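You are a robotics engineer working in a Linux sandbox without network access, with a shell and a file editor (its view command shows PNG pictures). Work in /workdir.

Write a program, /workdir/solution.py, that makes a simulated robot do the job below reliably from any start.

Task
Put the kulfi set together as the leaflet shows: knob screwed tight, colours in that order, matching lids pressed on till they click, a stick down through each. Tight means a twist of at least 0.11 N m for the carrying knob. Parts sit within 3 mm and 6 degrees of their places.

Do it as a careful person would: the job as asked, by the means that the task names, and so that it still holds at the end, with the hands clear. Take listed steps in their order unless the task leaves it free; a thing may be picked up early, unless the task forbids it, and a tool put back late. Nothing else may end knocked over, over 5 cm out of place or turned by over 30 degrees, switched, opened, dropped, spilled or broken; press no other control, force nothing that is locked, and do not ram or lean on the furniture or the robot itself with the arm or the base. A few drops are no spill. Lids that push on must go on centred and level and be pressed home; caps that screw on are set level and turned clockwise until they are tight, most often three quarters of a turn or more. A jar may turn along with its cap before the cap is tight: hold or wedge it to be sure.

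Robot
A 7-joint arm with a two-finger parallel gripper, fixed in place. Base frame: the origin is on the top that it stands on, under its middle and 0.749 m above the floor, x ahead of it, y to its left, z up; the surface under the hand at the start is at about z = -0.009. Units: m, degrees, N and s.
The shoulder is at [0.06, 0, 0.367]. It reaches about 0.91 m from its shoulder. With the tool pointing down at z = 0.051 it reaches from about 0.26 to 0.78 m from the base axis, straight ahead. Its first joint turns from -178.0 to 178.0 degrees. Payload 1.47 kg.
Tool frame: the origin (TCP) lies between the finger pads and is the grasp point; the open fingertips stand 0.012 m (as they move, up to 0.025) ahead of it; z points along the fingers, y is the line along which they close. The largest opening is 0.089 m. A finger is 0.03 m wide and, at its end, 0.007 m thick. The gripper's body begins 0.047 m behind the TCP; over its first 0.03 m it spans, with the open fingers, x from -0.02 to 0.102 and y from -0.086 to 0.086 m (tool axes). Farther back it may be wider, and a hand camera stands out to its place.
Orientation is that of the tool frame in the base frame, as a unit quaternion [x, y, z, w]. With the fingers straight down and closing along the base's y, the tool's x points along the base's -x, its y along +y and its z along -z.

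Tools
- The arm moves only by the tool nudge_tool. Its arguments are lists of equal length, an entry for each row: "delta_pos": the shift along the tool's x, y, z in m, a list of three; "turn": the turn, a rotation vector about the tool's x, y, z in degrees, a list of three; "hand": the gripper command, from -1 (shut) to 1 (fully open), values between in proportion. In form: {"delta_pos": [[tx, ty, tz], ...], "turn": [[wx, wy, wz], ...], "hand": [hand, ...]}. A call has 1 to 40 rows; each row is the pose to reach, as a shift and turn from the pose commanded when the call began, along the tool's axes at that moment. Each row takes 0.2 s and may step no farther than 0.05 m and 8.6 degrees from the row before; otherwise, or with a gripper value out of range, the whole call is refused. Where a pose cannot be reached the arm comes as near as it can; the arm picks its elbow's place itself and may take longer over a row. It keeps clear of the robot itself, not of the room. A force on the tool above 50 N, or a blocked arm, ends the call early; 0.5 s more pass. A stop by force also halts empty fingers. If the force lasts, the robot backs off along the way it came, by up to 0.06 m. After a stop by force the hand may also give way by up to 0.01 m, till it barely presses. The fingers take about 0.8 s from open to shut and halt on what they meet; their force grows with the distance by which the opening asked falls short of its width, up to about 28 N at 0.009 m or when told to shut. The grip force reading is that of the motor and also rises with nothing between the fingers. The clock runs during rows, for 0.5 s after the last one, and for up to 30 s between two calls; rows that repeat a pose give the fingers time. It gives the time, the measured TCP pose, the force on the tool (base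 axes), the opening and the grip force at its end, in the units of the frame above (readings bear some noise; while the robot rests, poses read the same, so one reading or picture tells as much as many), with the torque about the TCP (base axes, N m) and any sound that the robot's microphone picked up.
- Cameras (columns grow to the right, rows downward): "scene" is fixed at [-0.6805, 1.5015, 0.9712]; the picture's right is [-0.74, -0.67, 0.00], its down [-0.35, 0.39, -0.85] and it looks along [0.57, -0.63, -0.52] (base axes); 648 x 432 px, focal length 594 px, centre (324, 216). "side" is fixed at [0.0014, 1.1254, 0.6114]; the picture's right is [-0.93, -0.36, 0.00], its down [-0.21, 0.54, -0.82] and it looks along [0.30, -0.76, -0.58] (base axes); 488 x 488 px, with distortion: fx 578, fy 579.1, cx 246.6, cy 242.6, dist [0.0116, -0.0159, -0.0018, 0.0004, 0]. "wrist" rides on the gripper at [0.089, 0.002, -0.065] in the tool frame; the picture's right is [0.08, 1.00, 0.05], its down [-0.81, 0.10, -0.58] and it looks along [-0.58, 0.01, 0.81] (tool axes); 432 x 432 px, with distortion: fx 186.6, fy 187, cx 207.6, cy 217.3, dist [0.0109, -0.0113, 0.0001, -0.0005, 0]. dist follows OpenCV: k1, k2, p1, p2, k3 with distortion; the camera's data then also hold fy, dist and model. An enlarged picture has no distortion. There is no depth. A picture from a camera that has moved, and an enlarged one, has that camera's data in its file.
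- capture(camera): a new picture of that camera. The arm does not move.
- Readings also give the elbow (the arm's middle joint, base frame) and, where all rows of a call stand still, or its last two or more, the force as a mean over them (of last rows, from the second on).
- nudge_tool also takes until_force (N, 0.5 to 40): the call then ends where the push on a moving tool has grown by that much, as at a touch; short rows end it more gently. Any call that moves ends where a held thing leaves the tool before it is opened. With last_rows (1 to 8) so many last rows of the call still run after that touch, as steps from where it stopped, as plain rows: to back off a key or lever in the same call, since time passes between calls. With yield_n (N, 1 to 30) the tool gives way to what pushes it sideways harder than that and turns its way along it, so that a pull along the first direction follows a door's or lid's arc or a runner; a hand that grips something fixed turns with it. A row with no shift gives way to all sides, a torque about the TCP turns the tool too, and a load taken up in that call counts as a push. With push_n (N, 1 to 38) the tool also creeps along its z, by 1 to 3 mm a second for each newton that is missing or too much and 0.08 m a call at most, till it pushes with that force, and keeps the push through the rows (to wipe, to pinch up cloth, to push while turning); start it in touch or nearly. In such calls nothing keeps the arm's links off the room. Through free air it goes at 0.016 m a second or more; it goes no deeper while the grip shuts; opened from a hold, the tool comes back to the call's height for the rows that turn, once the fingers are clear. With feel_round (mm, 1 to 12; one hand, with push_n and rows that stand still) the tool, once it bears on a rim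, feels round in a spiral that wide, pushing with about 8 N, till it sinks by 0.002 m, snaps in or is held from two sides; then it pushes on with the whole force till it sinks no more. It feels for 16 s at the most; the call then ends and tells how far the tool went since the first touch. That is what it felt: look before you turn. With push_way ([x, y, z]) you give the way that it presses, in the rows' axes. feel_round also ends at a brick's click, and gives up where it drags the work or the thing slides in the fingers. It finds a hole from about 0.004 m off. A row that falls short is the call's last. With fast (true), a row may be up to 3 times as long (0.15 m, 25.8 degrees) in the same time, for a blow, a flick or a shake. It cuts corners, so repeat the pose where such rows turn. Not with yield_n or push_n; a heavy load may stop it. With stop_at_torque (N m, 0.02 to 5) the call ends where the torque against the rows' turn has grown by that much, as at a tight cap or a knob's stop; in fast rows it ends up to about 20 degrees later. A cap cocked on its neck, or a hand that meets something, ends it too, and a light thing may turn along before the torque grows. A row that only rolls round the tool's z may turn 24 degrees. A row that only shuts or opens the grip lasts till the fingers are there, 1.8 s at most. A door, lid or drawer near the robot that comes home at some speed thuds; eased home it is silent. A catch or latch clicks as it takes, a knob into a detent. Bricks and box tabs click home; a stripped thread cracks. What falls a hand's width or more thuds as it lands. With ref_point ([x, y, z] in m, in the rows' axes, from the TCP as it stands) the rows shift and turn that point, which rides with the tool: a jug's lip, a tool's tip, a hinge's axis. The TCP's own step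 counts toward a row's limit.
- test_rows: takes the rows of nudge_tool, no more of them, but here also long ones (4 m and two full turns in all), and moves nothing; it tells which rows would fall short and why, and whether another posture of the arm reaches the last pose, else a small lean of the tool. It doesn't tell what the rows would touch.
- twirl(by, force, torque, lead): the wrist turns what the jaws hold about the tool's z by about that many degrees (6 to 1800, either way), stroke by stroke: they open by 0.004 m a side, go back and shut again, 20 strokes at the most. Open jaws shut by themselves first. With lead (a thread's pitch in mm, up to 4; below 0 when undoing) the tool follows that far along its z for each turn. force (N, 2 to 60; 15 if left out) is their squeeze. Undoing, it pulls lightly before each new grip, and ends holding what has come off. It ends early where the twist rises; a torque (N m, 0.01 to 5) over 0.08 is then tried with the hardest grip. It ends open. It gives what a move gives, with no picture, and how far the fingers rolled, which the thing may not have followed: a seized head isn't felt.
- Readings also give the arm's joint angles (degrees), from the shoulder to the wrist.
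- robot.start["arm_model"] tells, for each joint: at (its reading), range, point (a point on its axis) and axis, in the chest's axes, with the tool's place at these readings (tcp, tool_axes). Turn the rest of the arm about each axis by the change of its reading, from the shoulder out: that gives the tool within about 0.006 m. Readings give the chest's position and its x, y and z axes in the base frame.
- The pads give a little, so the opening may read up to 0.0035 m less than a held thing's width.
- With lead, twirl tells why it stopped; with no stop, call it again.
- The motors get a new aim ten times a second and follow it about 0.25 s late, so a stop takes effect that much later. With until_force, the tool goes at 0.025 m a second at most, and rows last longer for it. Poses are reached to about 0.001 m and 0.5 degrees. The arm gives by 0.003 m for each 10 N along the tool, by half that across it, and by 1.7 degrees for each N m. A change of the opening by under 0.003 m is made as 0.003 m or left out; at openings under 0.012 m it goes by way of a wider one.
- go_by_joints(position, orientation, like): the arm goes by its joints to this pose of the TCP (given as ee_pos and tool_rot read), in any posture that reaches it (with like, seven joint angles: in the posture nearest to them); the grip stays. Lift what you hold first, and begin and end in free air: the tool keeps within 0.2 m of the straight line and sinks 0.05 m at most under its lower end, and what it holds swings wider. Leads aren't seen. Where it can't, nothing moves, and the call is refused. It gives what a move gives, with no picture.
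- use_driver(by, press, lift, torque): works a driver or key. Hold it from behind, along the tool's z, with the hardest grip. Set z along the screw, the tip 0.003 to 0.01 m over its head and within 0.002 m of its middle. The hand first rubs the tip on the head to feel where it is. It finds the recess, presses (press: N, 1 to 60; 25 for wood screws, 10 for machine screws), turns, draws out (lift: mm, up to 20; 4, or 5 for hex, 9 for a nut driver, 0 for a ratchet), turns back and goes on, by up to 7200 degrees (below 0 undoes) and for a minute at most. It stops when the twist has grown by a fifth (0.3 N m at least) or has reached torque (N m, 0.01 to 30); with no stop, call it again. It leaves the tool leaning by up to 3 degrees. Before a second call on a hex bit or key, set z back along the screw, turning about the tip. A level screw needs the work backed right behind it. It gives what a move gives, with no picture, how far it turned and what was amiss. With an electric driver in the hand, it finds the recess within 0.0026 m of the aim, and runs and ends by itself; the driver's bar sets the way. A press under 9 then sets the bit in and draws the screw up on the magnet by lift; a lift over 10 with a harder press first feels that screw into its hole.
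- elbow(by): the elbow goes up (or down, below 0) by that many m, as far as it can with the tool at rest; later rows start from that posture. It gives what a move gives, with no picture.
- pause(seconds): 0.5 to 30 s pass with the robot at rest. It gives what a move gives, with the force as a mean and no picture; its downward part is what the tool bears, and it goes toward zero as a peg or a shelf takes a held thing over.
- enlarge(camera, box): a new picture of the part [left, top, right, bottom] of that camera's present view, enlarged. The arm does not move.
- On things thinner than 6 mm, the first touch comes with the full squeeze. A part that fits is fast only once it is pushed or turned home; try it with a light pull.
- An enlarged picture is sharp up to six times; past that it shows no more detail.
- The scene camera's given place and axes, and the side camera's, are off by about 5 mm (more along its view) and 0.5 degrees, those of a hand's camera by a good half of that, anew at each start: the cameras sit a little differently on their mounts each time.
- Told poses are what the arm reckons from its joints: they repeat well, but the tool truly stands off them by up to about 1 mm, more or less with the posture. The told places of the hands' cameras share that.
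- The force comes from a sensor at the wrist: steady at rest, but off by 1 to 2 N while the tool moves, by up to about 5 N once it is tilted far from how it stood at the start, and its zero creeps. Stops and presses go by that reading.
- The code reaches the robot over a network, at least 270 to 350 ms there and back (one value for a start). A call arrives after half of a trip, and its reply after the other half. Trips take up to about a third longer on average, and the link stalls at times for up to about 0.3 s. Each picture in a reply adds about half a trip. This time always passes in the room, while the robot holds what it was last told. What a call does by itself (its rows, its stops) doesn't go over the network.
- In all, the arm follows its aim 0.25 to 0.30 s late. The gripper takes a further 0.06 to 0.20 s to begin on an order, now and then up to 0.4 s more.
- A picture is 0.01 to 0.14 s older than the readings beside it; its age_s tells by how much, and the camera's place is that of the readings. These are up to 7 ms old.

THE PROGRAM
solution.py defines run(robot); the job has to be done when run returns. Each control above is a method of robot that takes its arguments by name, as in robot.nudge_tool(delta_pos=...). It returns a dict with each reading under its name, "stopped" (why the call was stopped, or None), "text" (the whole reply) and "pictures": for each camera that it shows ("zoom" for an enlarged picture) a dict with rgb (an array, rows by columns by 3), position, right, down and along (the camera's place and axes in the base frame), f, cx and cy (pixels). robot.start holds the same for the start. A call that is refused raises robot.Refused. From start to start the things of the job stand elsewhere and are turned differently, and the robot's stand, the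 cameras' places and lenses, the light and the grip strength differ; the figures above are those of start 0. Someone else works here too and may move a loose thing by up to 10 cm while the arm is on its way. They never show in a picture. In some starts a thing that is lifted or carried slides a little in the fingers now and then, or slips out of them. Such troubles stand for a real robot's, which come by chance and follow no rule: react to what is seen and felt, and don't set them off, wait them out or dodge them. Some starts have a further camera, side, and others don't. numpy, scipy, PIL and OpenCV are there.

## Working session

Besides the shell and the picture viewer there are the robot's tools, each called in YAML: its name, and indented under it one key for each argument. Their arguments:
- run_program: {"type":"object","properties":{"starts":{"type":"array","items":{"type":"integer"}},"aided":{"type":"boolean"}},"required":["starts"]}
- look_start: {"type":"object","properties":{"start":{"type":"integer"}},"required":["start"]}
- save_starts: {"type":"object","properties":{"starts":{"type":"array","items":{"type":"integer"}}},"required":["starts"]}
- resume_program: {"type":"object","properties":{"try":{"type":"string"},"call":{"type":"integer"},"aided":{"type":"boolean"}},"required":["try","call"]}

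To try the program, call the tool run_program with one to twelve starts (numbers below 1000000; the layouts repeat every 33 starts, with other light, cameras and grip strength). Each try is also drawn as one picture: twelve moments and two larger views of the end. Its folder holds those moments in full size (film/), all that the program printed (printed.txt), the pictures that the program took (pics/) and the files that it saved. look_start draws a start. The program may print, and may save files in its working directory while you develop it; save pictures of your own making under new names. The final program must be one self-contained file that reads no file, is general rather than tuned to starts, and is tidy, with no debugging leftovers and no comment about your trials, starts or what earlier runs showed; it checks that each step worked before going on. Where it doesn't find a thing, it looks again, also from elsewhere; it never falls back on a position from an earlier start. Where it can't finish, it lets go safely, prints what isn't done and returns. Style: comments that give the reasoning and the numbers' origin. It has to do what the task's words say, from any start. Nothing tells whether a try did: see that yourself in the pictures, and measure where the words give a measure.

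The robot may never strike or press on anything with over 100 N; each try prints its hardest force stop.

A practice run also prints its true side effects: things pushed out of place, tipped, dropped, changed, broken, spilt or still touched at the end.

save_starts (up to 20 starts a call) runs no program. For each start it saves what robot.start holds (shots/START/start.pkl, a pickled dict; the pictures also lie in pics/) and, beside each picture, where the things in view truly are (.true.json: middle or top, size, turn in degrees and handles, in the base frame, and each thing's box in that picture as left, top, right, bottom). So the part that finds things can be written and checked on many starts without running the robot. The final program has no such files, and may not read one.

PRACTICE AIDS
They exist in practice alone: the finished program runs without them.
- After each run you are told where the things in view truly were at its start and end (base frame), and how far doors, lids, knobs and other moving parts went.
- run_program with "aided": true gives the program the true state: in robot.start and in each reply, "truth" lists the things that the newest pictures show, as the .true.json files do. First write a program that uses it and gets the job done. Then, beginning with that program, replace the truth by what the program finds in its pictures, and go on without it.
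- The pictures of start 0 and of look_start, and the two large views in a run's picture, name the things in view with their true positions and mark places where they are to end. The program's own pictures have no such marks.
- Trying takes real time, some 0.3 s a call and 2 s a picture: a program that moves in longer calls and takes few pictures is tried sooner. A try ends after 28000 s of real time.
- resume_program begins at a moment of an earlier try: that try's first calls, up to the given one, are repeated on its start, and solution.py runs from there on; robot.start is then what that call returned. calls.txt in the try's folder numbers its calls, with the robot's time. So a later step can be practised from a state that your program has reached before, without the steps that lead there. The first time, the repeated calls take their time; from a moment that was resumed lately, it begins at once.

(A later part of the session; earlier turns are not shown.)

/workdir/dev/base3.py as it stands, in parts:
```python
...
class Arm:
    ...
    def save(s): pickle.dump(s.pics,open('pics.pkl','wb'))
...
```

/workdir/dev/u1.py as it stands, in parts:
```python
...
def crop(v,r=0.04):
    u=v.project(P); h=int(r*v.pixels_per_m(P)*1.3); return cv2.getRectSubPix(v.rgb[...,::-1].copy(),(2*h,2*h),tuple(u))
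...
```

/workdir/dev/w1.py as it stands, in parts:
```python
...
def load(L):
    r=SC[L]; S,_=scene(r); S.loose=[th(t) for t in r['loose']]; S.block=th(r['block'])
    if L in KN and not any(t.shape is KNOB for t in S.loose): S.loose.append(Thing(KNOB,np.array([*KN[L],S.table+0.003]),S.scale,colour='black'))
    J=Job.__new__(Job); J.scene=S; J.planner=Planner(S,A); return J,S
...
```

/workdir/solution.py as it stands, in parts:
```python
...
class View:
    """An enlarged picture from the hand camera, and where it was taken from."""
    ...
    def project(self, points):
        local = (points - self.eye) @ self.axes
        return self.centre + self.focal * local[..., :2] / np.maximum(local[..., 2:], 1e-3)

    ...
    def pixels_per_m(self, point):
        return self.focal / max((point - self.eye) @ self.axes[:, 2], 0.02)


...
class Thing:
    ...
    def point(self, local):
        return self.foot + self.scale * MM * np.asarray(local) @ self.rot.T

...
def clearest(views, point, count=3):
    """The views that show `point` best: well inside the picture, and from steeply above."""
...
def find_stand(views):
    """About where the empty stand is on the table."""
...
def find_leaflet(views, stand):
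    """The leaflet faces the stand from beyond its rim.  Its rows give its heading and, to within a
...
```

run_program:
  starts: [3036,3039,3042,3045,3048,3051,3054,3057,3060,3063,3066,3068]

```text
start 3036: the program ran to its end; ended at 1544 s after 760 calls; force stops 0; side effects: none; picture: runs/060_start3036/film.png
truly, at the start (base frame, m): kulfi stand middle [0.291, 0.36, 0.053], turned -104.0 degrees; yellow kulfi mould middle [0.271, 0.562, 0.044], turned -42.0 degrees; bamboo stick middle [0.398, 0.609, 0.074], turned -94.0 degrees; pink kulfi mould middle [0.271, 0.652, 0.044], turned -85.0 degrees; bamboo stick middle [0.365, 0.608, 0.074], turned -88.0 degrees; green kulfi mould middle [0.044, 0.678, 0.04], turned 31.0 degrees; bamboo stick middle [0.397, 0.654, 0.074], turned -69.0 degrees; yellow kulfi mould middle [0.164, 0.546, 0.044], turned 150.0 degrees; bamboo stick middle [0.358, 0.655, 0.074], turned -142.0 degrees; pink kulfi mould middle [0.264, 0.741, 0.044], turned 170.0 degrees; bamboo stick middle [0.395, 0.696, 0.074], turned -109.0 degrees; green kulfi mould middle [0.206, 0.684, 0.044], turned 68.0 degrees; bamboo stick middle [0.361, 0.697, 0.074], turned -88.0 degrees; carrying knob middle [0.351, 0.184, 0.013], turned 124.0 degrees; yellow mould lid middle [0.383, 0.037, 0.006], turned -131.0 degrees; pink mould lid middle [0.306, 0.1, 0.006], turned 155.0 degrees
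truly, at the end (base frame, m): kulfi stand middle [0.291, 0.36, 0.053], turned -104.0 degrees; yellow kulfi mould middle [0.307, 0.422, 0.048], turned -61.0 degrees; bamboo stick middle [0.23, 0.343, 0.078], turned 106.0 degrees; pink kulfi mould middle [0.337, 0.316, 0.048], turned -44.0 degrees; bamboo stick middle [0.276, 0.299, 0.078], turned -17.0 degrees; green kulfi mould middle [0.229, 0.343, 0.048], turned -24.0 degrees; bamboo stick middle [0.245, 0.405, 0.078], turned -60.0 degrees; yellow kulfi mould middle [0.276, 0.298, 0.048], turned 91.0 degrees; bamboo stick middle [0.337, 0.316, 0.078], turned -172.0 degrees; pink kulfi mould middle [0.245, 0.404, 0.048], turned 101.0 degrees; bamboo stick middle [0.308, 0.422, 0.078], turned -119.0 degrees; green kulfi mould middle [0.352, 0.378, 0.048], turned 99.0 degrees; bamboo stick middle [0.352, 0.377, 0.078], turned -80.0 degrees; carrying knob middle [0.291, 0.36, 0.121], turned 116.0 degrees; yellow mould lid middle [0.307, 0.422, 0.1], turned -72.0 degrees; pink mould lid middle [0.337, 0.316, 0.1], turned -165.0 degrees
Setback with a lid: no pink lid is in sight.

start 3039: the program ran to its end; ended at 1494 s after 740 calls; force stops 0; side effects: none; picture: runs/060_start3039/film.png
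truly, at the start (base frame, m): kulfi stand middle [0.26, -0.414, 0.051], turned 152.0 degrees; yellow kulfi mould middle [0.423, -0.438, 0.043], turned 35.0 degrees; bamboo stick middle [0.449, -0.528, 0.072], turned 168.0 degrees; pink kulfi mould middle [0.439, -0.333, 0.043], turned -88.0 degrees; bamboo stick middle [0.455, -0.495, 0.072], turned 168.0 degrees; green kulfi mould middle [0.678, -0.328, 0.039], turned 104.0 degrees; bamboo stick middle [0.492, -0.537, 0.072], turned 168.0 degrees; yellow kulfi mould middle [0.593, -0.364, 0.043], turned 5.0 degrees; bamboo stick middle [0.499, -0.504, 0.072], turned 168.0 degrees; pink kulfi mould middle [0.591, -0.438, 0.043], turned 51.0 degrees; bamboo stick middle [0.535, -0.546, 0.072], turned 168.0 degrees; green kulfi mould middle [0.484, -0.439, 0.043], turned -9.0 degrees; bamboo stick middle [0.542, -0.513, 0.072], turned 168.0 degrees; carrying knob middle [-0.079, -0.314, 0.012], turned 36.0 degrees; yellow mould lid middle [0.06, -0.439, 0.006], turned -157.0 degrees; pink mould lid middle [0.109, -0.292, 0.006], turned 102.0 degrees
truly, at the end (base frame, m): kulfi stand middle [0.259, -0.413, 0.051], turned 152.0 degrees; yellow kulfi mould middle [0.204, -0.384, 0.046], turned 15.0 degrees; bamboo stick middle [0.203, -0.384, 0.076], turned 150.0 degrees; pink kulfi mould middle [0.312, -0.38, 0.046], turned 134.0 degrees; bamboo stick middle [0.257, -0.351, 0.076], turned 174.0 degrees; green kulfi mould middle [0.262, -0.476, 0.046], turned 15.0 degrees; bamboo stick middle [0.205, -0.446, 0.076], turned 67.0 degrees; yellow kulfi mould middle [0.315, -0.443, 0.046], turned -25.0 degrees; bamboo stick middle [0.313, -0.38, 0.076], turned -132.0 degrees; pink kulfi mould middle [0.206, -0.446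, 0.046], turned 31.0 degrees; bamboo stick middle [0.262, -0.476, 0.076], turned -179.0 degrees; green kulfi mould middle [0.257, -0.351, 0.046], turned -136.0 degrees; bamboo stick middle [0.314, -0.443, 0.076], turned 158.0 degrees; carrying knob middle [0.259, -0.413, 0.118], turned 4.0 degrees; yellow mould lid middle [0.204, -0.384, 0.098], turned -57.0 degrees; pink mould lid middle [0.206, -0.446, 0.098], turned 99.0 degrees
Setback with a lid: the pink lid is not where it should be.

start 3042: the program ran to its end; ended at 1387 s after 685 calls; force stops 0; side effects: none; picture: runs/060_start3042/film.png
truly, at the start (base frame, m): kulfi stand middle [0.268, 0.171, 0.057], turned -67.0 degrees; yellow kulfi mould middle [0.297, 0.422, 0.048], turned -62.0 degrees; bamboo stick middle [0.419, 0.36, 0.079], turned -81.0 degrees; green kulfi mould middle [0.103, 0.475, 0.044], turned -143.0 degrees; bamboo stick middle [0.385, 0.364, 0.078], turned -114.0 degrees; pink kulfi mould middle [0.301, 0.323, 0.048], turned -65.0 degrees; bamboo stick middle [0.424, 0.406, 0.079], turned -101.0 degrees; yellow kulfi mould middle [0.229, 0.316, 0.048], turned -135.0 degrees; bamboo stick middle [0.39, 0.413, 0.079], turned -101.0 degrees; green kulfi mould middle [0.338, 0.489, 0.048], turned -83.0 degrees; bamboo stick middle [0.437, 0.451, 0.079], turned -101.0 degrees; pink kulfi mould middle [0.232, 0.568, 0.044], turned 156.0 degrees; bamboo stick middle [0.4, 0.457, 0.079], turned -62.0 degrees; carrying knob middle [0.368, -0.063, 0.016], turned 143.0 degrees; yellow mould lid middle [0.22, -0.006, 0.009], turned 153.0 degrees; green mould lid middle [0.376, -0.124, 0.009], turned -89.0 degrees
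truly, at the end (base frame, m): kulfi stand middle [0.268, 0.171, 0.057], turned -67.0 degrees; yellow kulfi mould middle [0.242, 0.23, 0.052], turned -71.0 degrees; bamboo stick middle [0.228, 0.119, 0.083], turned 107.0 degrees; green kulfi mould middle [0.202, 0.179, 0.052], turned -106.0 degrees; bamboo stick middle [0.202, 0.18, 0.083], turned -132.0 degrees; pink kulfi mould middle [0.228, 0.118, 0.052], turned -85.0 degrees; bamboo stick middle [0.242, 0.231, 0.083], turned -98.0 degrees; yellow kulfi mould middle [0.293, 0.111, 0.052], turned -174.0 degrees; bamboo stick middle [0.294, 0.111, 0.083], turned -61.0 degrees; green kulfi mould middle [0.333, 0.163, 0.052], turned 109.0 degrees; bamboo stick middle [0.308, 0.224, 0.083], turned -110.0 degrees; pink kulfi mould middle [0.308, 0.223, 0.052], turned 47.0 degrees; bamboo stick middle [0.333, 0.163, 0.083], turned -81.0 degrees; carrying knob middle [0.268, 0.171, 0.127], turned 4.0 degrees; yellow mould lid middle [0.242, 0.23, 0.106], turned -84.0 degrees; green mould lid middle [0.202, 0.179, 0.106], turned -15.0 degrees

start 3045: the program ran to its end; ended at 1389 s after 689 calls; force stops 0; side effects: none; picture: runs/060_start3045/film.png
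truly, at the start (base frame, m): kulfi stand middle [0.309, 0.135, 0.055], turned -97.0 degrees; yellow kulfi mould middle [0.266, 0.339, 0.046], turned 154.0 degrees; bamboo stick middle [0.393, 0.354, 0.076], turned -99.0 degrees; pink kulfi mould middle [0.203, 0.346, 0.046], turned -44.0 degrees; bamboo stick middle [0.359, 0.363, 0.076], turned -99.0 degrees; green kulfi mould middle [0.11, 0.534, 0.042], turned 128.0 degrees; bamboo stick middle [0.396, 0.403, 0.076], turned -95.0 degrees; yellow kulfi mould middle [0.279, 0.521, 0.046], turned -30.0 degrees; bamboo stick middle [0.366, 0.408, 0.076], turned -99.0 degrees; pink kulfi mould middle [0.025, 0.414, 0.042], turned -161.0 degrees; bamboo stick middle [0.402, 0.445, 0.076], turned -130.0 degrees; green kulfi mould middle [0.309, 0.415, 0.046], turned 15.0 degrees; bamboo stick middle [0.373, 0.449, 0.076], turned -99.0 degrees; carrying knob middle [0.369, -0.075, 0.015], turned -163.0 degrees; yellow mould lid middle [0.297, -0.22, 0.009], turned -46.0 degrees; pink mould lid middle [0.371, -0.187, 0.009], turned 152.0 degrees
truly, at the end (base frame, m): kulfi stand middle [0.309, 0.135, 0.055], turned -97.0 degrees; yellow kulfi mould middle [0.301, 0.071, 0.05], turned 3.0 degrees; bamboo stick middle [0.25, 0.109, 0.081], turned -149.0 degrees; pink kulfi mould middle [0.257, 0.173, 0.05], turned 14.0 degrees; bamboo stick middle [0.301, 0.07, 0.081], turned 80.0 degrees; green kulfi mould middle [0.368, 0.161, 0.05], turned 97.0 degrees; bamboo stick middle [0.361, 0.096, 0.081], turned -45.0 degrees; yellow kulfi mould middle [0.316, 0.199, 0.05], turned -58.0 degrees; bamboo stick middle [0.256, 0.174, 0.081], turned 132.0 degrees; pink kulfi mould middle [0.361, 0.096, 0.05], turned 160.0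 degrees; bamboo stick middle [0.369, 0.161, 0.081], turned -151.0 degrees; green kulfi mould middle [0.25, 0.109, 0.05], turned -117.0 degrees; bamboo stick middle [0.317, 0.2, 0.081], turned -99.0 degrees; carrying knob middle [0.309, 0.135, 0.124], turned -169.0 degrees; yellow mould lid middle [0.301, 0.071, 0.104], turned 9.0 degrees; pink mould lid middle [0.257, 0.173, 0.104], turned -163.0 degrees

start 3048: the program ran to its end; ended at 1357 s after 683 calls; force stops 0; side effects: none; picture: runs/060_start3048/film.png
truly, at the start (base frame, m): kulfi stand middle [0.298, -0.367, 0.059], turned 135.0 degrees; green kulfi mould middle [0.741, -0.239, 0.046], turned 7.0 degrees; bamboo stick middle [0.599, -0.5, 0.08], turned -14.0 degrees; yellow kulfi mould middle [0.477, -0.378, 0.05], turned 168.0 degrees; bamboo stick middle [0.596, -0.529, 0.08], turned -6.0 degrees; pink kulfi mould middle [0.515, -0.294, 0.05], turned 112.0 degrees; bamboo stick middle [0.556, -0.49, 0.08], turned -6.0 degrees; green kulfi mould middle [0.643, -0.344, 0.05], turned 115.0 degrees; bamboo stick middle [0.552, -0.524, 0.08], turned -6.0 degrees; yellow kulfi mould middle [0.629, -0.433, 0.05], turned -108.0 degrees; bamboo stick middle [0.512, -0.486, 0.08], turned -6.0 degrees; pink kulfi mould middle [0.581, -0.385, 0.05], turned -162.0 degrees; bamboo stick middle [0.508, -0.519, 0.08], turned -6.0 degrees; carrying knob middle [-0.087, -0.27, 0.019], turned 138.0 degrees; green mould lid middle [-0.079, -0.175, 0.013], turned -39.0 degrees; yellow mould lid middle [-0.062, -0.343, 0.013], turned -163.0 degrees
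truly, at the end (base frame, m): kulfi stand middle [0.298, -0.366, 0.059], turned 135.0 degrees; green kulfi mould middle [0.359, -0.35, 0.054], turned 177.0 degrees; bamboo stick middle [0.282, -0.426, 0.083], turned -134.0 degrees; yellow kulfi mould middle [0.315, -0.306, 0.054], turned -74.0 degrees; bamboo stick middle [0.343, -0.41, 0.083], turned 120.0 degrees; pink kulfi mould middle [0.254, -0.323, 0.054], turned 49.0 degrees; bamboo stick middle [0.238, -0.384, 0.083], turned -22.0 degrees; green kulfi mould middle [0.238, -0.383, 0.054], turned 78.0 degrees; bamboo stick middle [0.36, -0.35, 0.083], turned 13.0 degrees; yellow kulfi mould middle [0.282, -0.427, 0.054], turned 72.0 degrees; bamboo stick middle [0.254, -0.323, 0.083], turned -12.0 degrees; pink kulfi mould middle [0.343, -0.411, 0.054], turned 88.0 degrees; bamboo stick middle [0.315, -0.306, 0.083], turned -2.0 degrees; carrying knob middle [0.298, -0.366, 0.126], turned -172.0 degrees; green mould lid middle [0.359, -0.35, 0.105], turned 5.0 degrees; yellow mould lid middle [0.315, -0.306, 0.105], turned -111.0 degrees

start 3051: the program ran to its end; ended at 1568 s after 797 calls; force stops 0; side effects: none; picture: runs/060_start3051/film.png
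truly, at the start (base frame, m): kulfi stand middle [0.281, 0.042, 0.054], turned -118.0 degrees; green kulfi mould middle [0.399, 0.351, 0.045], turned 127.0 degrees; bamboo stick middle [0.44, 0.222, 0.075], turned -117.0 degrees; pink kulfi mould middle [0.276, 0.331, 0.045], turned 0.0 degrees; bamboo stick middle [0.409, 0.238, 0.075], turned -117.0 degrees; yellow kulfi mould middle [0.354, 0.277, 0.045], turned -39.0 degrees; bamboo stick middle [0.461, 0.264, 0.075], turned -117.0 degrees; green kulfi mould middle [0.362, 0.191, 0.045], turned -6.0 degrees; bamboo stick middle [0.432, 0.275, 0.075], turned -157.0 degrees; pink kulfi mould middle [0.237, 0.431, 0.041], turned -3.0 degrees; bamboo stick middle [0.482, 0.305, 0.075], turned -124.0 degrees; yellow kulfi mould middle [0.272, 0.226, 0.045], turned -146.0 degrees; bamboo stick middle [0.456, 0.321, 0.075], turned -63.0 degrees; carrying knob middle [0.305, -0.329, 0.013], turned -159.0 degrees; green mould lid middle [0.162, -0.163, 0.007], turned 154.0 degrees; pink mould lid middle [0.211, -0.277, 0.007], turned -99.0 degrees
truly, at the end (base frame, m): kulfi stand middle [0.281, 0.042, 0.054], turned -118.0 degrees; green kulfi mould middle [0.311, 0.099, 0.049], turned 6.0 degrees; bamboo stick middle [0.25, -0.016, 0.08], turned -134.0 degrees; pink kulfi mould middle [0.246, 0.098, 0.049], turned 96.0 degrees; bamboo stick middle [0.215, 0.041, 0.08], turned -134.0 degrees; yellow kulfi mould middle [0.346, 0.044, 0.049], turned 131.0 degrees; bamboo stick middle [0.316, -0.013, 0.08], turned -57.0 degrees; green kulfi mould middle [0.25, -0.016, 0.049], turned -45.0 degrees; bamboo stick middle [0.246, 0.099, 0.08], turned 41.0 degrees; pink kulfi mould middle [0.315, -0.013, 0.049], turned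 -150.0 degrees; bamboo stick middle [0.345, 0.043, 0.08], turned -153.0 degrees; yellow kulfi mould middle [0.215, 0.04, 0.049], turned -6.0 degrees; bamboo stick middle [0.31, 0.099, 0.08], turned -123.0 degrees; carrying knob middle [0.281, 0.042, 0.124], turned -177.0 degrees; green mould lid middle [0.311, 0.099, 0.103], turned -167.0 degrees; pink mould lid middle [0.246, 0.098, 0.103], turned -9.0 degrees
Setback with a stick: it slipped out of the fingers.

start 3054: the program ran to its end; ended at 1339 s after 674 calls; force stops 0; side effects: none; picture: runs/060_start3054/film.png
truly, at the start (base frame, m): kulfi stand middle [0.247, 0.345, 0.053], turned -55.0 degrees; green kulfi mould middle [0.084, 0.686, 0.04], turned -64.0 degrees; bamboo stick middle [0.347, 0.618, 0.073], turned -70.0 degrees; pink kulfi mould middle [0.253, 0.716, 0.044], turned -68.0 degrees; bamboo stick middle [0.315, 0.614, 0.073], turned -96.0 degrees; yellow kulfi mould middle [0.227, 0.639, 0.044], turned -151.0 degrees; bamboo stick middle [0.339, 0.662, 0.073], turned -85.0 degrees; green kulfi mould middle [0.149, 0.559, 0.044], turned -171.0 degrees; bamboo stick middle [0.306, 0.659, 0.073], turned -85.0 degrees; pink kulfi mould middle [-0.041, 0.709, 0.04], turned -175.0 degrees; bamboo stick middle [0.34, 0.704, 0.073], turned -53.0 degrees; yellow kulfi mould middle [0.258, 0.545, 0.044], turned 68.0 degrees; bamboo stick middle [0.305, 0.703, 0.073], turned -128.0 degrees; carrying knob middle [0.374, 0.084, 0.014], turned 138.0 degrees; green mould lid middle [0.373, 0.02, 0.008], turned 38.0 degrees; pink mould lid middle [0.347, 0.166, 0.008], turned 70.0 degrees
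truly, at the end (base frame, m): kulfi stand middle [0.245, 0.345, 0.053], turned -56.0 degrees; green kulfi mould middle [0.211, 0.396, 0.048], turned 177.0 degrees; bamboo stick middle [0.184, 0.341, 0.077], turned -118.0 degrees; pink kulfi mould middle [0.306, 0.349, 0.048], turned 113.0 degrees; bamboo stick middle [0.219, 0.29, 0.077], turned -106.0 degrees; yellow kulfi mould middle [0.272, 0.401, 0.048], turned -170.0 degrees; bamboo stick middle [0.212, 0.397, 0.077], turned 135.0 degrees; green kulfi mould middle [0.279, 0.294, 0.048], turned 159.0 degrees; bamboo stick middle [0.279, 0.294, 0.077], turned 130.0 degrees; pink kulfi mould middle [0.184, 0.341, 0.048], turned 126.0 degrees; bamboo stick middle [0.272, 0.401, 0.077], turned -43.0 degrees; yellow kulfi mould middle [0.218, 0.29, 0.048], turned 108.0 degrees; bamboo stick middle [0.307, 0.349, 0.077], turned -141.0 degrees; carrying knob middle [0.245, 0.345, 0.118], turned -165.0 degrees; green mould lid middle [0.279, 0.294, 0.099], turned 79.0 degrees; pink mould lid middle [0.184, 0.341, 0.099], turned 121.0 degrees

start 3057: the program ran to its end; ended at 1326 s after 681 calls; force stops 0; side effects: none; picture: runs/060_start3057/film.png
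truly, at the start (base frame, m): kulfi stand middle [0.389, -0.135, 0.057], turned -164.0 degrees; pink kulfi mould middle [0.597, 0.077, 0.047], turned 178.0 degrees; bamboo stick middle [0.682, -0.049, 0.078], turned 27.0 degrees; yellow kulfi mould middle [0.598, 0.006, 0.047], turned 81.0 degrees; bamboo stick middle [0.703, -0.083, 0.078], turned 74.0 degrees; green kulfi mould middle [0.476, 0.047, 0.047], turned 30.0 degrees; bamboo stick middle [0.639, -0.07, 0.078], turned 41.0 degrees; pink kulfi mould middle [0.512, 0.2, 0.043], turned 117.0 degrees; bamboo stick middle [0.66, -0.104, 0.078], turned 70.0 degrees; yellow kulfi mould middle [0.656, 0.042, 0.047], turned 160.0 degrees; bamboo stick middle [0.597, -0.092, 0.078], turned 33.0 degrees; green kulfi mould middle [0.538, -0.03, 0.047], turned -104.0 degrees; bamboo stick middle [0.614, -0.124, 0.078], turned 27.0 degrees; carrying knob middle [0.265, -0.269, 0.014], turned -89.0 degrees; pink mould lid middle [0.266, -0.345, 0.007], turned 45.0 degrees; yellow mould lid middle [0.146, -0.275, 0.007], turned -3.0 degrees
truly, at the end (base frame, m): kulfi stand middle [0.389, -0.135, 0.057], turned -164.0 degrees; pink kulfi mould middle [0.455, -0.115, 0.051], turned 107.0 degrees; bamboo stick middle [0.455, -0.115, 0.083], turned 7.0 degrees; yellow kulfi mould middle [0.406, -0.069, 0.051], turned 116.0 degrees; bamboo stick middle [0.437, -0.182, 0.083], turned 74.0 degrees; green kulfi mould middle [0.34, -0.087, 0.051], turned -173.0 degrees; bamboo stick middle [0.407, -0.069, 0.083], turned 41.0 degrees; pink kulfi mould middle [0.325, -0.153, 0.051], turned 57.0 degrees; bamboo stick middle [0.374, -0.2, 0.083], turned 34.0 degrees; yellow kulfi mould middle [0.373, -0.2, 0.051], turned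 149.0 degrees; bamboo stick middle [0.341, -0.088, 0.083], turned 43.0 degrees; green kulfi mould middle [0.438, -0.181, 0.051], turned -44.0 degrees; bamboo stick middle [0.325, -0.153, 0.083], turned 18.0 degrees; carrying knob middle [0.389, -0.135, 0.128], turned 96.0 degrees; pink mould lid middle [0.455, -0.115, 0.107], turned 63.0 degrees; yellow mould lid middle [0.373, -0.2, 0.107], turned -113.0 degrees

start 3060: the program ran to its end; ended at 1431 s after 715 calls; force stops 0; side effects: none; picture: runs/060_start3060/film.png
truly, at the start (base frame, m): kulfi stand middle [0.27, -0.156, 0.061], turned -135.0 degrees; green kulfi mould middle [0.537, 0.253, 0.048], turned 24.0 degrees; bamboo stick middle [0.559, -0.107, 0.082], turned -147.0 degrees; pink kulfi mould middle [0.469, -0.035, 0.052], turned 78.0 degrees; bamboo stick middle [0.539, -0.075, 0.082], turned -178.0 degrees; yellow kulfi mould middle [0.392, 0.016, 0.052], turned -2.0 degrees; bamboo stick middle [0.596, -0.08, 0.082], turned 180.0 degrees; green kulfi mould middle [0.521, 0.014, 0.052], turned -128.0 degrees; bamboo stick middle [0.579, -0.054, 0.082], turned -147.0 degrees; pink kulfi mould middle [0.41, 0.194, 0.048], turned 175.0 degrees; bamboo stick middle [0.635, -0.058, 0.082], turned -147.0 degrees; yellow kulfi mould middle [0.604, 0.036, 0.052], turned -7.0 degrees; bamboo stick middle [0.617, -0.03, 0.082], turned -147.0 degrees; carrying knob middle [0.182, -0.362, 0.021], turned -160.0 degrees; green mould lid middle [-0.016, -0.314, 0.014], turned 62.0 degrees; pink mould lid middle [0.092, -0.22, 0.014], turned -46.0 degrees
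truly, at the end (base frame, m): kulfi stand middle [0.27, -0.155, 0.061], turned -135.0 degrees; green kulfi mould middle [0.316, -0.11, 0.056], turned -45.0 degrees; bamboo stick middle [0.253, -0.093, 0.086], turned 142.0 degrees; pink kulfi mould middle [0.287, -0.217, 0.056], turned -163.0 degrees; bamboo stick middle [0.207, -0.138, 0.086], turned 141.0 degrees; yellow kulfi mould middle [0.207, -0.138, 0.056], turned -50.0 degrees; bamboo stick middle [0.315, -0.109, 0.086], turned 169.0 degrees; green kulfi mould middle [0.224, -0.201, 0.056], turned -58.0 degrees; bamboo stick middle [0.224, -0.2, 0.086], turned 10.0 degrees; pink kulfi mould middle [0.253, -0.093, 0.056], turned -76.0 degrees; bamboo stick middle [0.332, -0.171, 0.086], turned -158.0 degrees; yellow kulfi mould middle [0.332, -0.172, 0.056], turned -16.0 degrees; bamboo stick middle [0.287, -0.217, 0.086], turned 179.0 degrees; carrying knob middle [0.27, -0.155, 0.129], turned -20.0 degrees; green mould lid middle [0.316, -0.11, 0.108], turned -167.0 degrees; pink mould lid middle [0.287, -0.217, 0.108], turned 74.0 degrees

start 3063: the program ran to its end; ended at 1447 s after 687 calls; force stops 0; side effects: none; picture: runs/060_start3063/film.png
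truly, at the start (base frame, m): kulfi stand middle [0.254, 0.252, 0.065], turned -104.0 degrees; yellow kulfi mould middle [0.123, 0.404, 0.055], turned 40.0 degrees; bamboo stick middle [0.21, 0.634, 0.087], turned 29.0 degrees; pink kulfi mould middle [0.203, 0.517, 0.055], turned 49.0 degrees; bamboo stick middle [0.216, 0.598, 0.087], turned 20.0 degrees; green kulfi mould middle [0.269, 0.544, 0.055], turned 159.0 degrees; bamboo stick middle [0.165, 0.624, 0.087], turned -7.0 degrees; yellow kulfi mould middle [0.102, 0.476, 0.055], turned 34.0 degrees; bamboo stick middle [0.165, 0.588, 0.087], turned 6.0 degrees; pink kulfi mould middle [0.031, 0.495, 0.051], turned -2.0 degrees; bamboo stick middle [0.113, 0.619, 0.088], turned 6.0 degrees; green kulfi mould middle [0.287, 0.442, 0.055], turned 44.0 degrees; bamboo stick middle [0.12, 0.588, 0.087], turned 14.0 degrees; carrying knob middle [0.403, -0.053, 0.022], turned -67.0 degrees; yellow mould lid middle [0.325, -0.059, 0.015], turned -39.0 degrees; pink mould lid middle [0.217, 0.05, 0.015], turned 103.0 degrees
truly, at the end (base frame, m): kulfi stand middle [0.254, 0.251, 0.065], turned -104.0 degrees; yellow kulfi mould middle [0.238, 0.184, 0.06], turned -139.0 degrees; bamboo stick middle [0.27, 0.319, 0.092], turned -23.0 degrees; pink kulfi mould middle [0.204, 0.298, 0.06], turned -26.0 degrees; bamboo stick middle [0.302, 0.204, 0.092], turned -22.0 degrees; green kulfi mould middle [0.319, 0.27, 0.06], turned 149.0 degrees; bamboo stick middle [0.319, 0.27, 0.092], turned -27.0 degrees; yellow kulfi mould middle [0.27, 0.318, 0.06], turned 4.0 degrees; bamboo stick middle [0.188, 0.233, 0.092], turned -12.0 degrees; pink kulfi mould middle [0.302, 0.203, 0.06], turned -73.0 degrees; bamboo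 stick middle [0.204, 0.299, 0.092], turned -22.0 degrees; green kulfi mould middle [0.188, 0.232, 0.06], turned 64.0 degrees; bamboo stick middle [0.238, 0.185, 0.092], turned 134.0 degrees; carrying knob middle [0.254, 0.251, 0.138], turned 60.0 degrees; yellow mould lid middle [0.27, 0.318, 0.116], turned -128.0 degrees; pink mould lid middle [0.204, 0.298, 0.116], turned -129.0 degrees

start 3066: the program ran to its end; ended at 1436 s after 736 calls; force stops 0; side effects: none; picture: runs/060_start3066/film.png
truly, at the start (base frame, m): kulfi stand middle [0.271, 0.127, 0.056], turned -50.0 degrees; green kulfi mould middle [0.341, 0.355, 0.047], turned 36.0 degrees; bamboo stick middle [0.268, 0.577, 0.077], turned -13.0 degrees; pink kulfi mould middle [0.255, 0.361, 0.047], turned -121.0 degrees; bamboo stick middle [0.277, 0.547, 0.077], turned 17.0 degrees; yellow kulfi mould middle [0.233, 0.45, 0.047], turned 141.0 degrees; bamboo stick middle [0.226, 0.565, 0.077], turned 43.0 degrees; green kulfi mould middle [0.354, 0.457, 0.047], turned 148.0 degrees; bamboo stick middle [0.236, 0.53, 0.077], turned 15.0 degrees; pink kulfi mould middle [0.055, 0.415, 0.043], turned 156.0 degrees; bamboo stick middle [0.184, 0.55, 0.077], turned 12.0 degrees; yellow kulfi mould middle [0.157, 0.396, 0.047], turned -61.0 degrees; bamboo stick middle [0.193, 0.522, 0.077], turned 17.0 degrees; carrying knob middle [0.451, -0.047, 0.017], turned 21.0 degrees; green mould lid middle [0.278, -0.075, 0.01], turned 168.0 degrees; pink mould lid middle [0.417, -0.172, 0.01], turned 124.0 degrees
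truly, at the end (base frame, m): kulfi stand middle [0.271, 0.127, 0.056], turned -49.0 degrees; green kulfi mould middle [0.229, 0.174, 0.051], turned 87.0 degrees; bamboo stick middle [0.332, 0.139, 0.081], turned -51.0 degrees; pink kulfi mould middle [0.208, 0.115, 0.051], turned -132.0 degrees; bamboo stick middle [0.312, 0.08, 0.081], turned -47.0 degrees; yellow kulfi mould middle [0.291, 0.187, 0.051], turned 34.0 degrees; bamboo stick middle [0.292, 0.187, 0.081], turned 11.0 degrees; green kulfi mould middle [0.311, 0.079, 0.051], turned 27.0 degrees; bamboo stick middle [0.25, 0.068, 0.081], turned -76.0 degrees; pink kulfi mould middle [0.332, 0.138, 0.051], turned 115.0 degrees; bamboo stick middle [0.23, 0.175, 0.081], turned -18.0 degrees; yellow kulfi mould middle [0.249, 0.067, 0.051], turned 168.0 degrees; bamboo stick middle [0.209, 0.115, 0.081], turned 127.0 degrees; carrying knob middle [0.271, 0.127, 0.123], turned -65.0 degrees; green mould lid middle [0.311, 0.079, 0.103], turned -163.0 degrees; pink mould lid middle [0.208, 0.115, 0.103], turned 163.0 degrees
Setback with a lid: the yellow lid is not where it should be.

start 3068: the program ran to its end; ended at 1333 s after 687 calls; force stops 0; side effects: none; picture: runs/060_start3068/film.png
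truly, at the start (base frame, m): kulfi stand middle [0.303, 0.234, 0.051], turned -99.0 degrees; green kulfi mould middle [-0.023, 0.6, 0.039], turned -134.0 degrees; bamboo stick middle [0.32, 0.433, 0.071], turned -124.0 degrees; yellow kulfi mould middle [0.247, 0.368, 0.043], turned 19.0 degrees; bamboo stick middle [0.289, 0.438, 0.071], turned -97.0 degrees; pink kulfi mould middle [0.196, 0.546, 0.043], turned -27.0 degrees; bamboo stick middle [0.328, 0.475, 0.071], turned -132.0 degrees; green kulfi mould middle [0.144, 0.359, 0.043], turned -48.0 degrees; bamboo stick middle [0.298, 0.48, 0.071], turned -74.0 degrees; yellow kulfi mould middle [0.201, 0.456, 0.043], turned 44.0 degrees; bamboo stick middle [0.331, 0.516, 0.071], turned -97.0 degrees; pink kulfi mould middle [0.013, 0.467, 0.039], turned 167.0 degrees; bamboo stick middle [0.299, 0.52, 0.071], turned -117.0 degrees; carrying knob middle [0.403, -0.122, 0.014], turned 41.0 degrees; green mould lid middle [0.322, -0.139, 0.008], turned -1.0 degrees; yellow mould lid middle [0.197, -0.111, 0.008], turned 139.0 degrees
truly, at the end (base frame, m): kulfi stand middle [0.302, 0.234, 0.051], turned -101.0 degrees; green kulfi mould middle [0.314, 0.293, 0.046], turned 156.0 degrees; bamboo stick middle [0.246, 0.215, 0.074], turned -115.0 degrees; yellow kulfi mould middle [0.256, 0.273, 0.046], turned -61.0 degrees; bamboo stick middle [0.291, 0.176, 0.074], turned -26.0 degrees; pink kulfi mould middle [0.359, 0.253, 0.046], turned -175.0 degrees; bamboo stick middle [0.346, 0.194, 0.074], turned -162.0 degrees; green kulfi mould middle [0.291, 0.175, 0.046], turned -88.0 degrees; bamboo stick middle [0.256, 0.273, 0.074], turned -87.0 degrees; yellow kulfi mould middle [0.347, 0.195, 0.046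], turned 21.0 degrees; bamboo stick middle [0.359, 0.253, 0.074], turned -116.0 degrees; pink kulfi mould middle [0.245, 0.214, 0.046], turned -154.0 degrees; bamboo stick middle [0.314, 0.292, 0.074], turned -145.0 degrees; carrying knob middle [0.302, 0.234, 0.115], turned 52.0 degrees; green mould lid middle [0.291, 0.175, 0.096], turned 88.0 degrees; yellow mould lid middle [0.347, 0.195, 0.096], turned -147.0 degrees
```

```bash
cd /workdir && cat > /tmp/wheel.py <<'E'
import sys,glob,json,re
sys.path.insert(0,'/workdir'); sys.dont_write_bytecode=True
import numpy as np
from PIL import Image, ImageDraw
from multiprocessing import Pool
import solution as S
order={3036:'YPG',3039:'YPG',3042:'YGP',3045:'YPG',3048:'YPG',3051:'YGP',3054:'YGP',3057:'YGP',3060:'YGP',3063:'YPG',3066:'YGP',3068:'YPG'}
def one(n):
    ps=sorted(glob.glob(f'runs/060_start{n}/pics/*_zoom.png'),key=lambda p:int(re.findall(r'/(\d+)_',p)[-1]))[:22]
    views=[]
    for p in ps:
        d=json.load(open(p[:-4]+'.json')); d['rgb']=np.array(Image.open(p).convert('RGB'))
        views.append(S.View(d,np.zeros(6)))
    lf=S.find_leaflet(views,S.find_stand(views)); w=lf.point(S.WHEEL)
    v=S.clearest(views,w)[0]; c=v.project(w); r=0.05*v.pixels_per_m(w)
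    im=Image.open(ps[views.index(v)]).convert('RGB').crop(tuple(int(x) for x in (c[0]-r,c[1]-r,c[0]+r,c[1]+r))).resize((240,240),Image.BICUBIC)
    D=ImageDraw.Draw(im); D.rectangle((0,0,240,14),fill='black'); D.text((3,1),f'{n} built anticlockwise: {order[n]}',fill='white')
    return im
if __name__=='__main__':
    ims=Pool(4).map(one,list(order))
    sheet=Image.new('RGB',(960,720))
    for i,im in enumerate(ims): sheet.paste(im,(i%4*240,i//4*240))
    sheet.save('/tmp/wheels_060.png')
E
timeout 550 python /tmp/wheel.py; md5sum solution.py runs/060_start3068/solution.py
```

```text
491ccca6cfe182af6e579c8c91ae040b  solution.py
491ccca6cfe182af6e579c8c91ae040b  runs/060_start3068/solution.py
```

View /tmp/wheels_060.png

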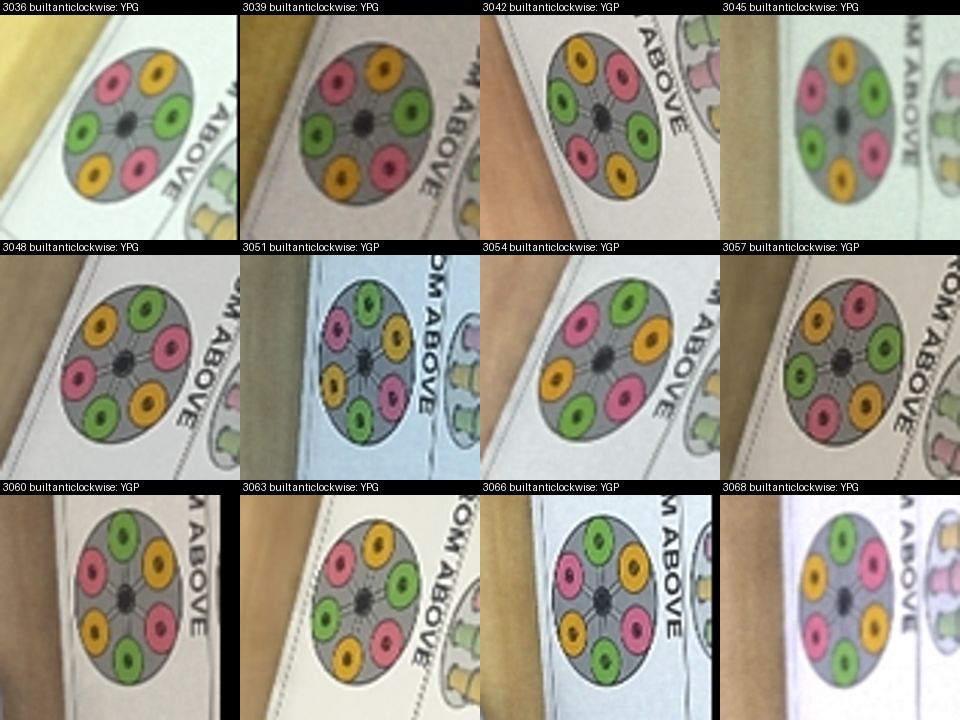

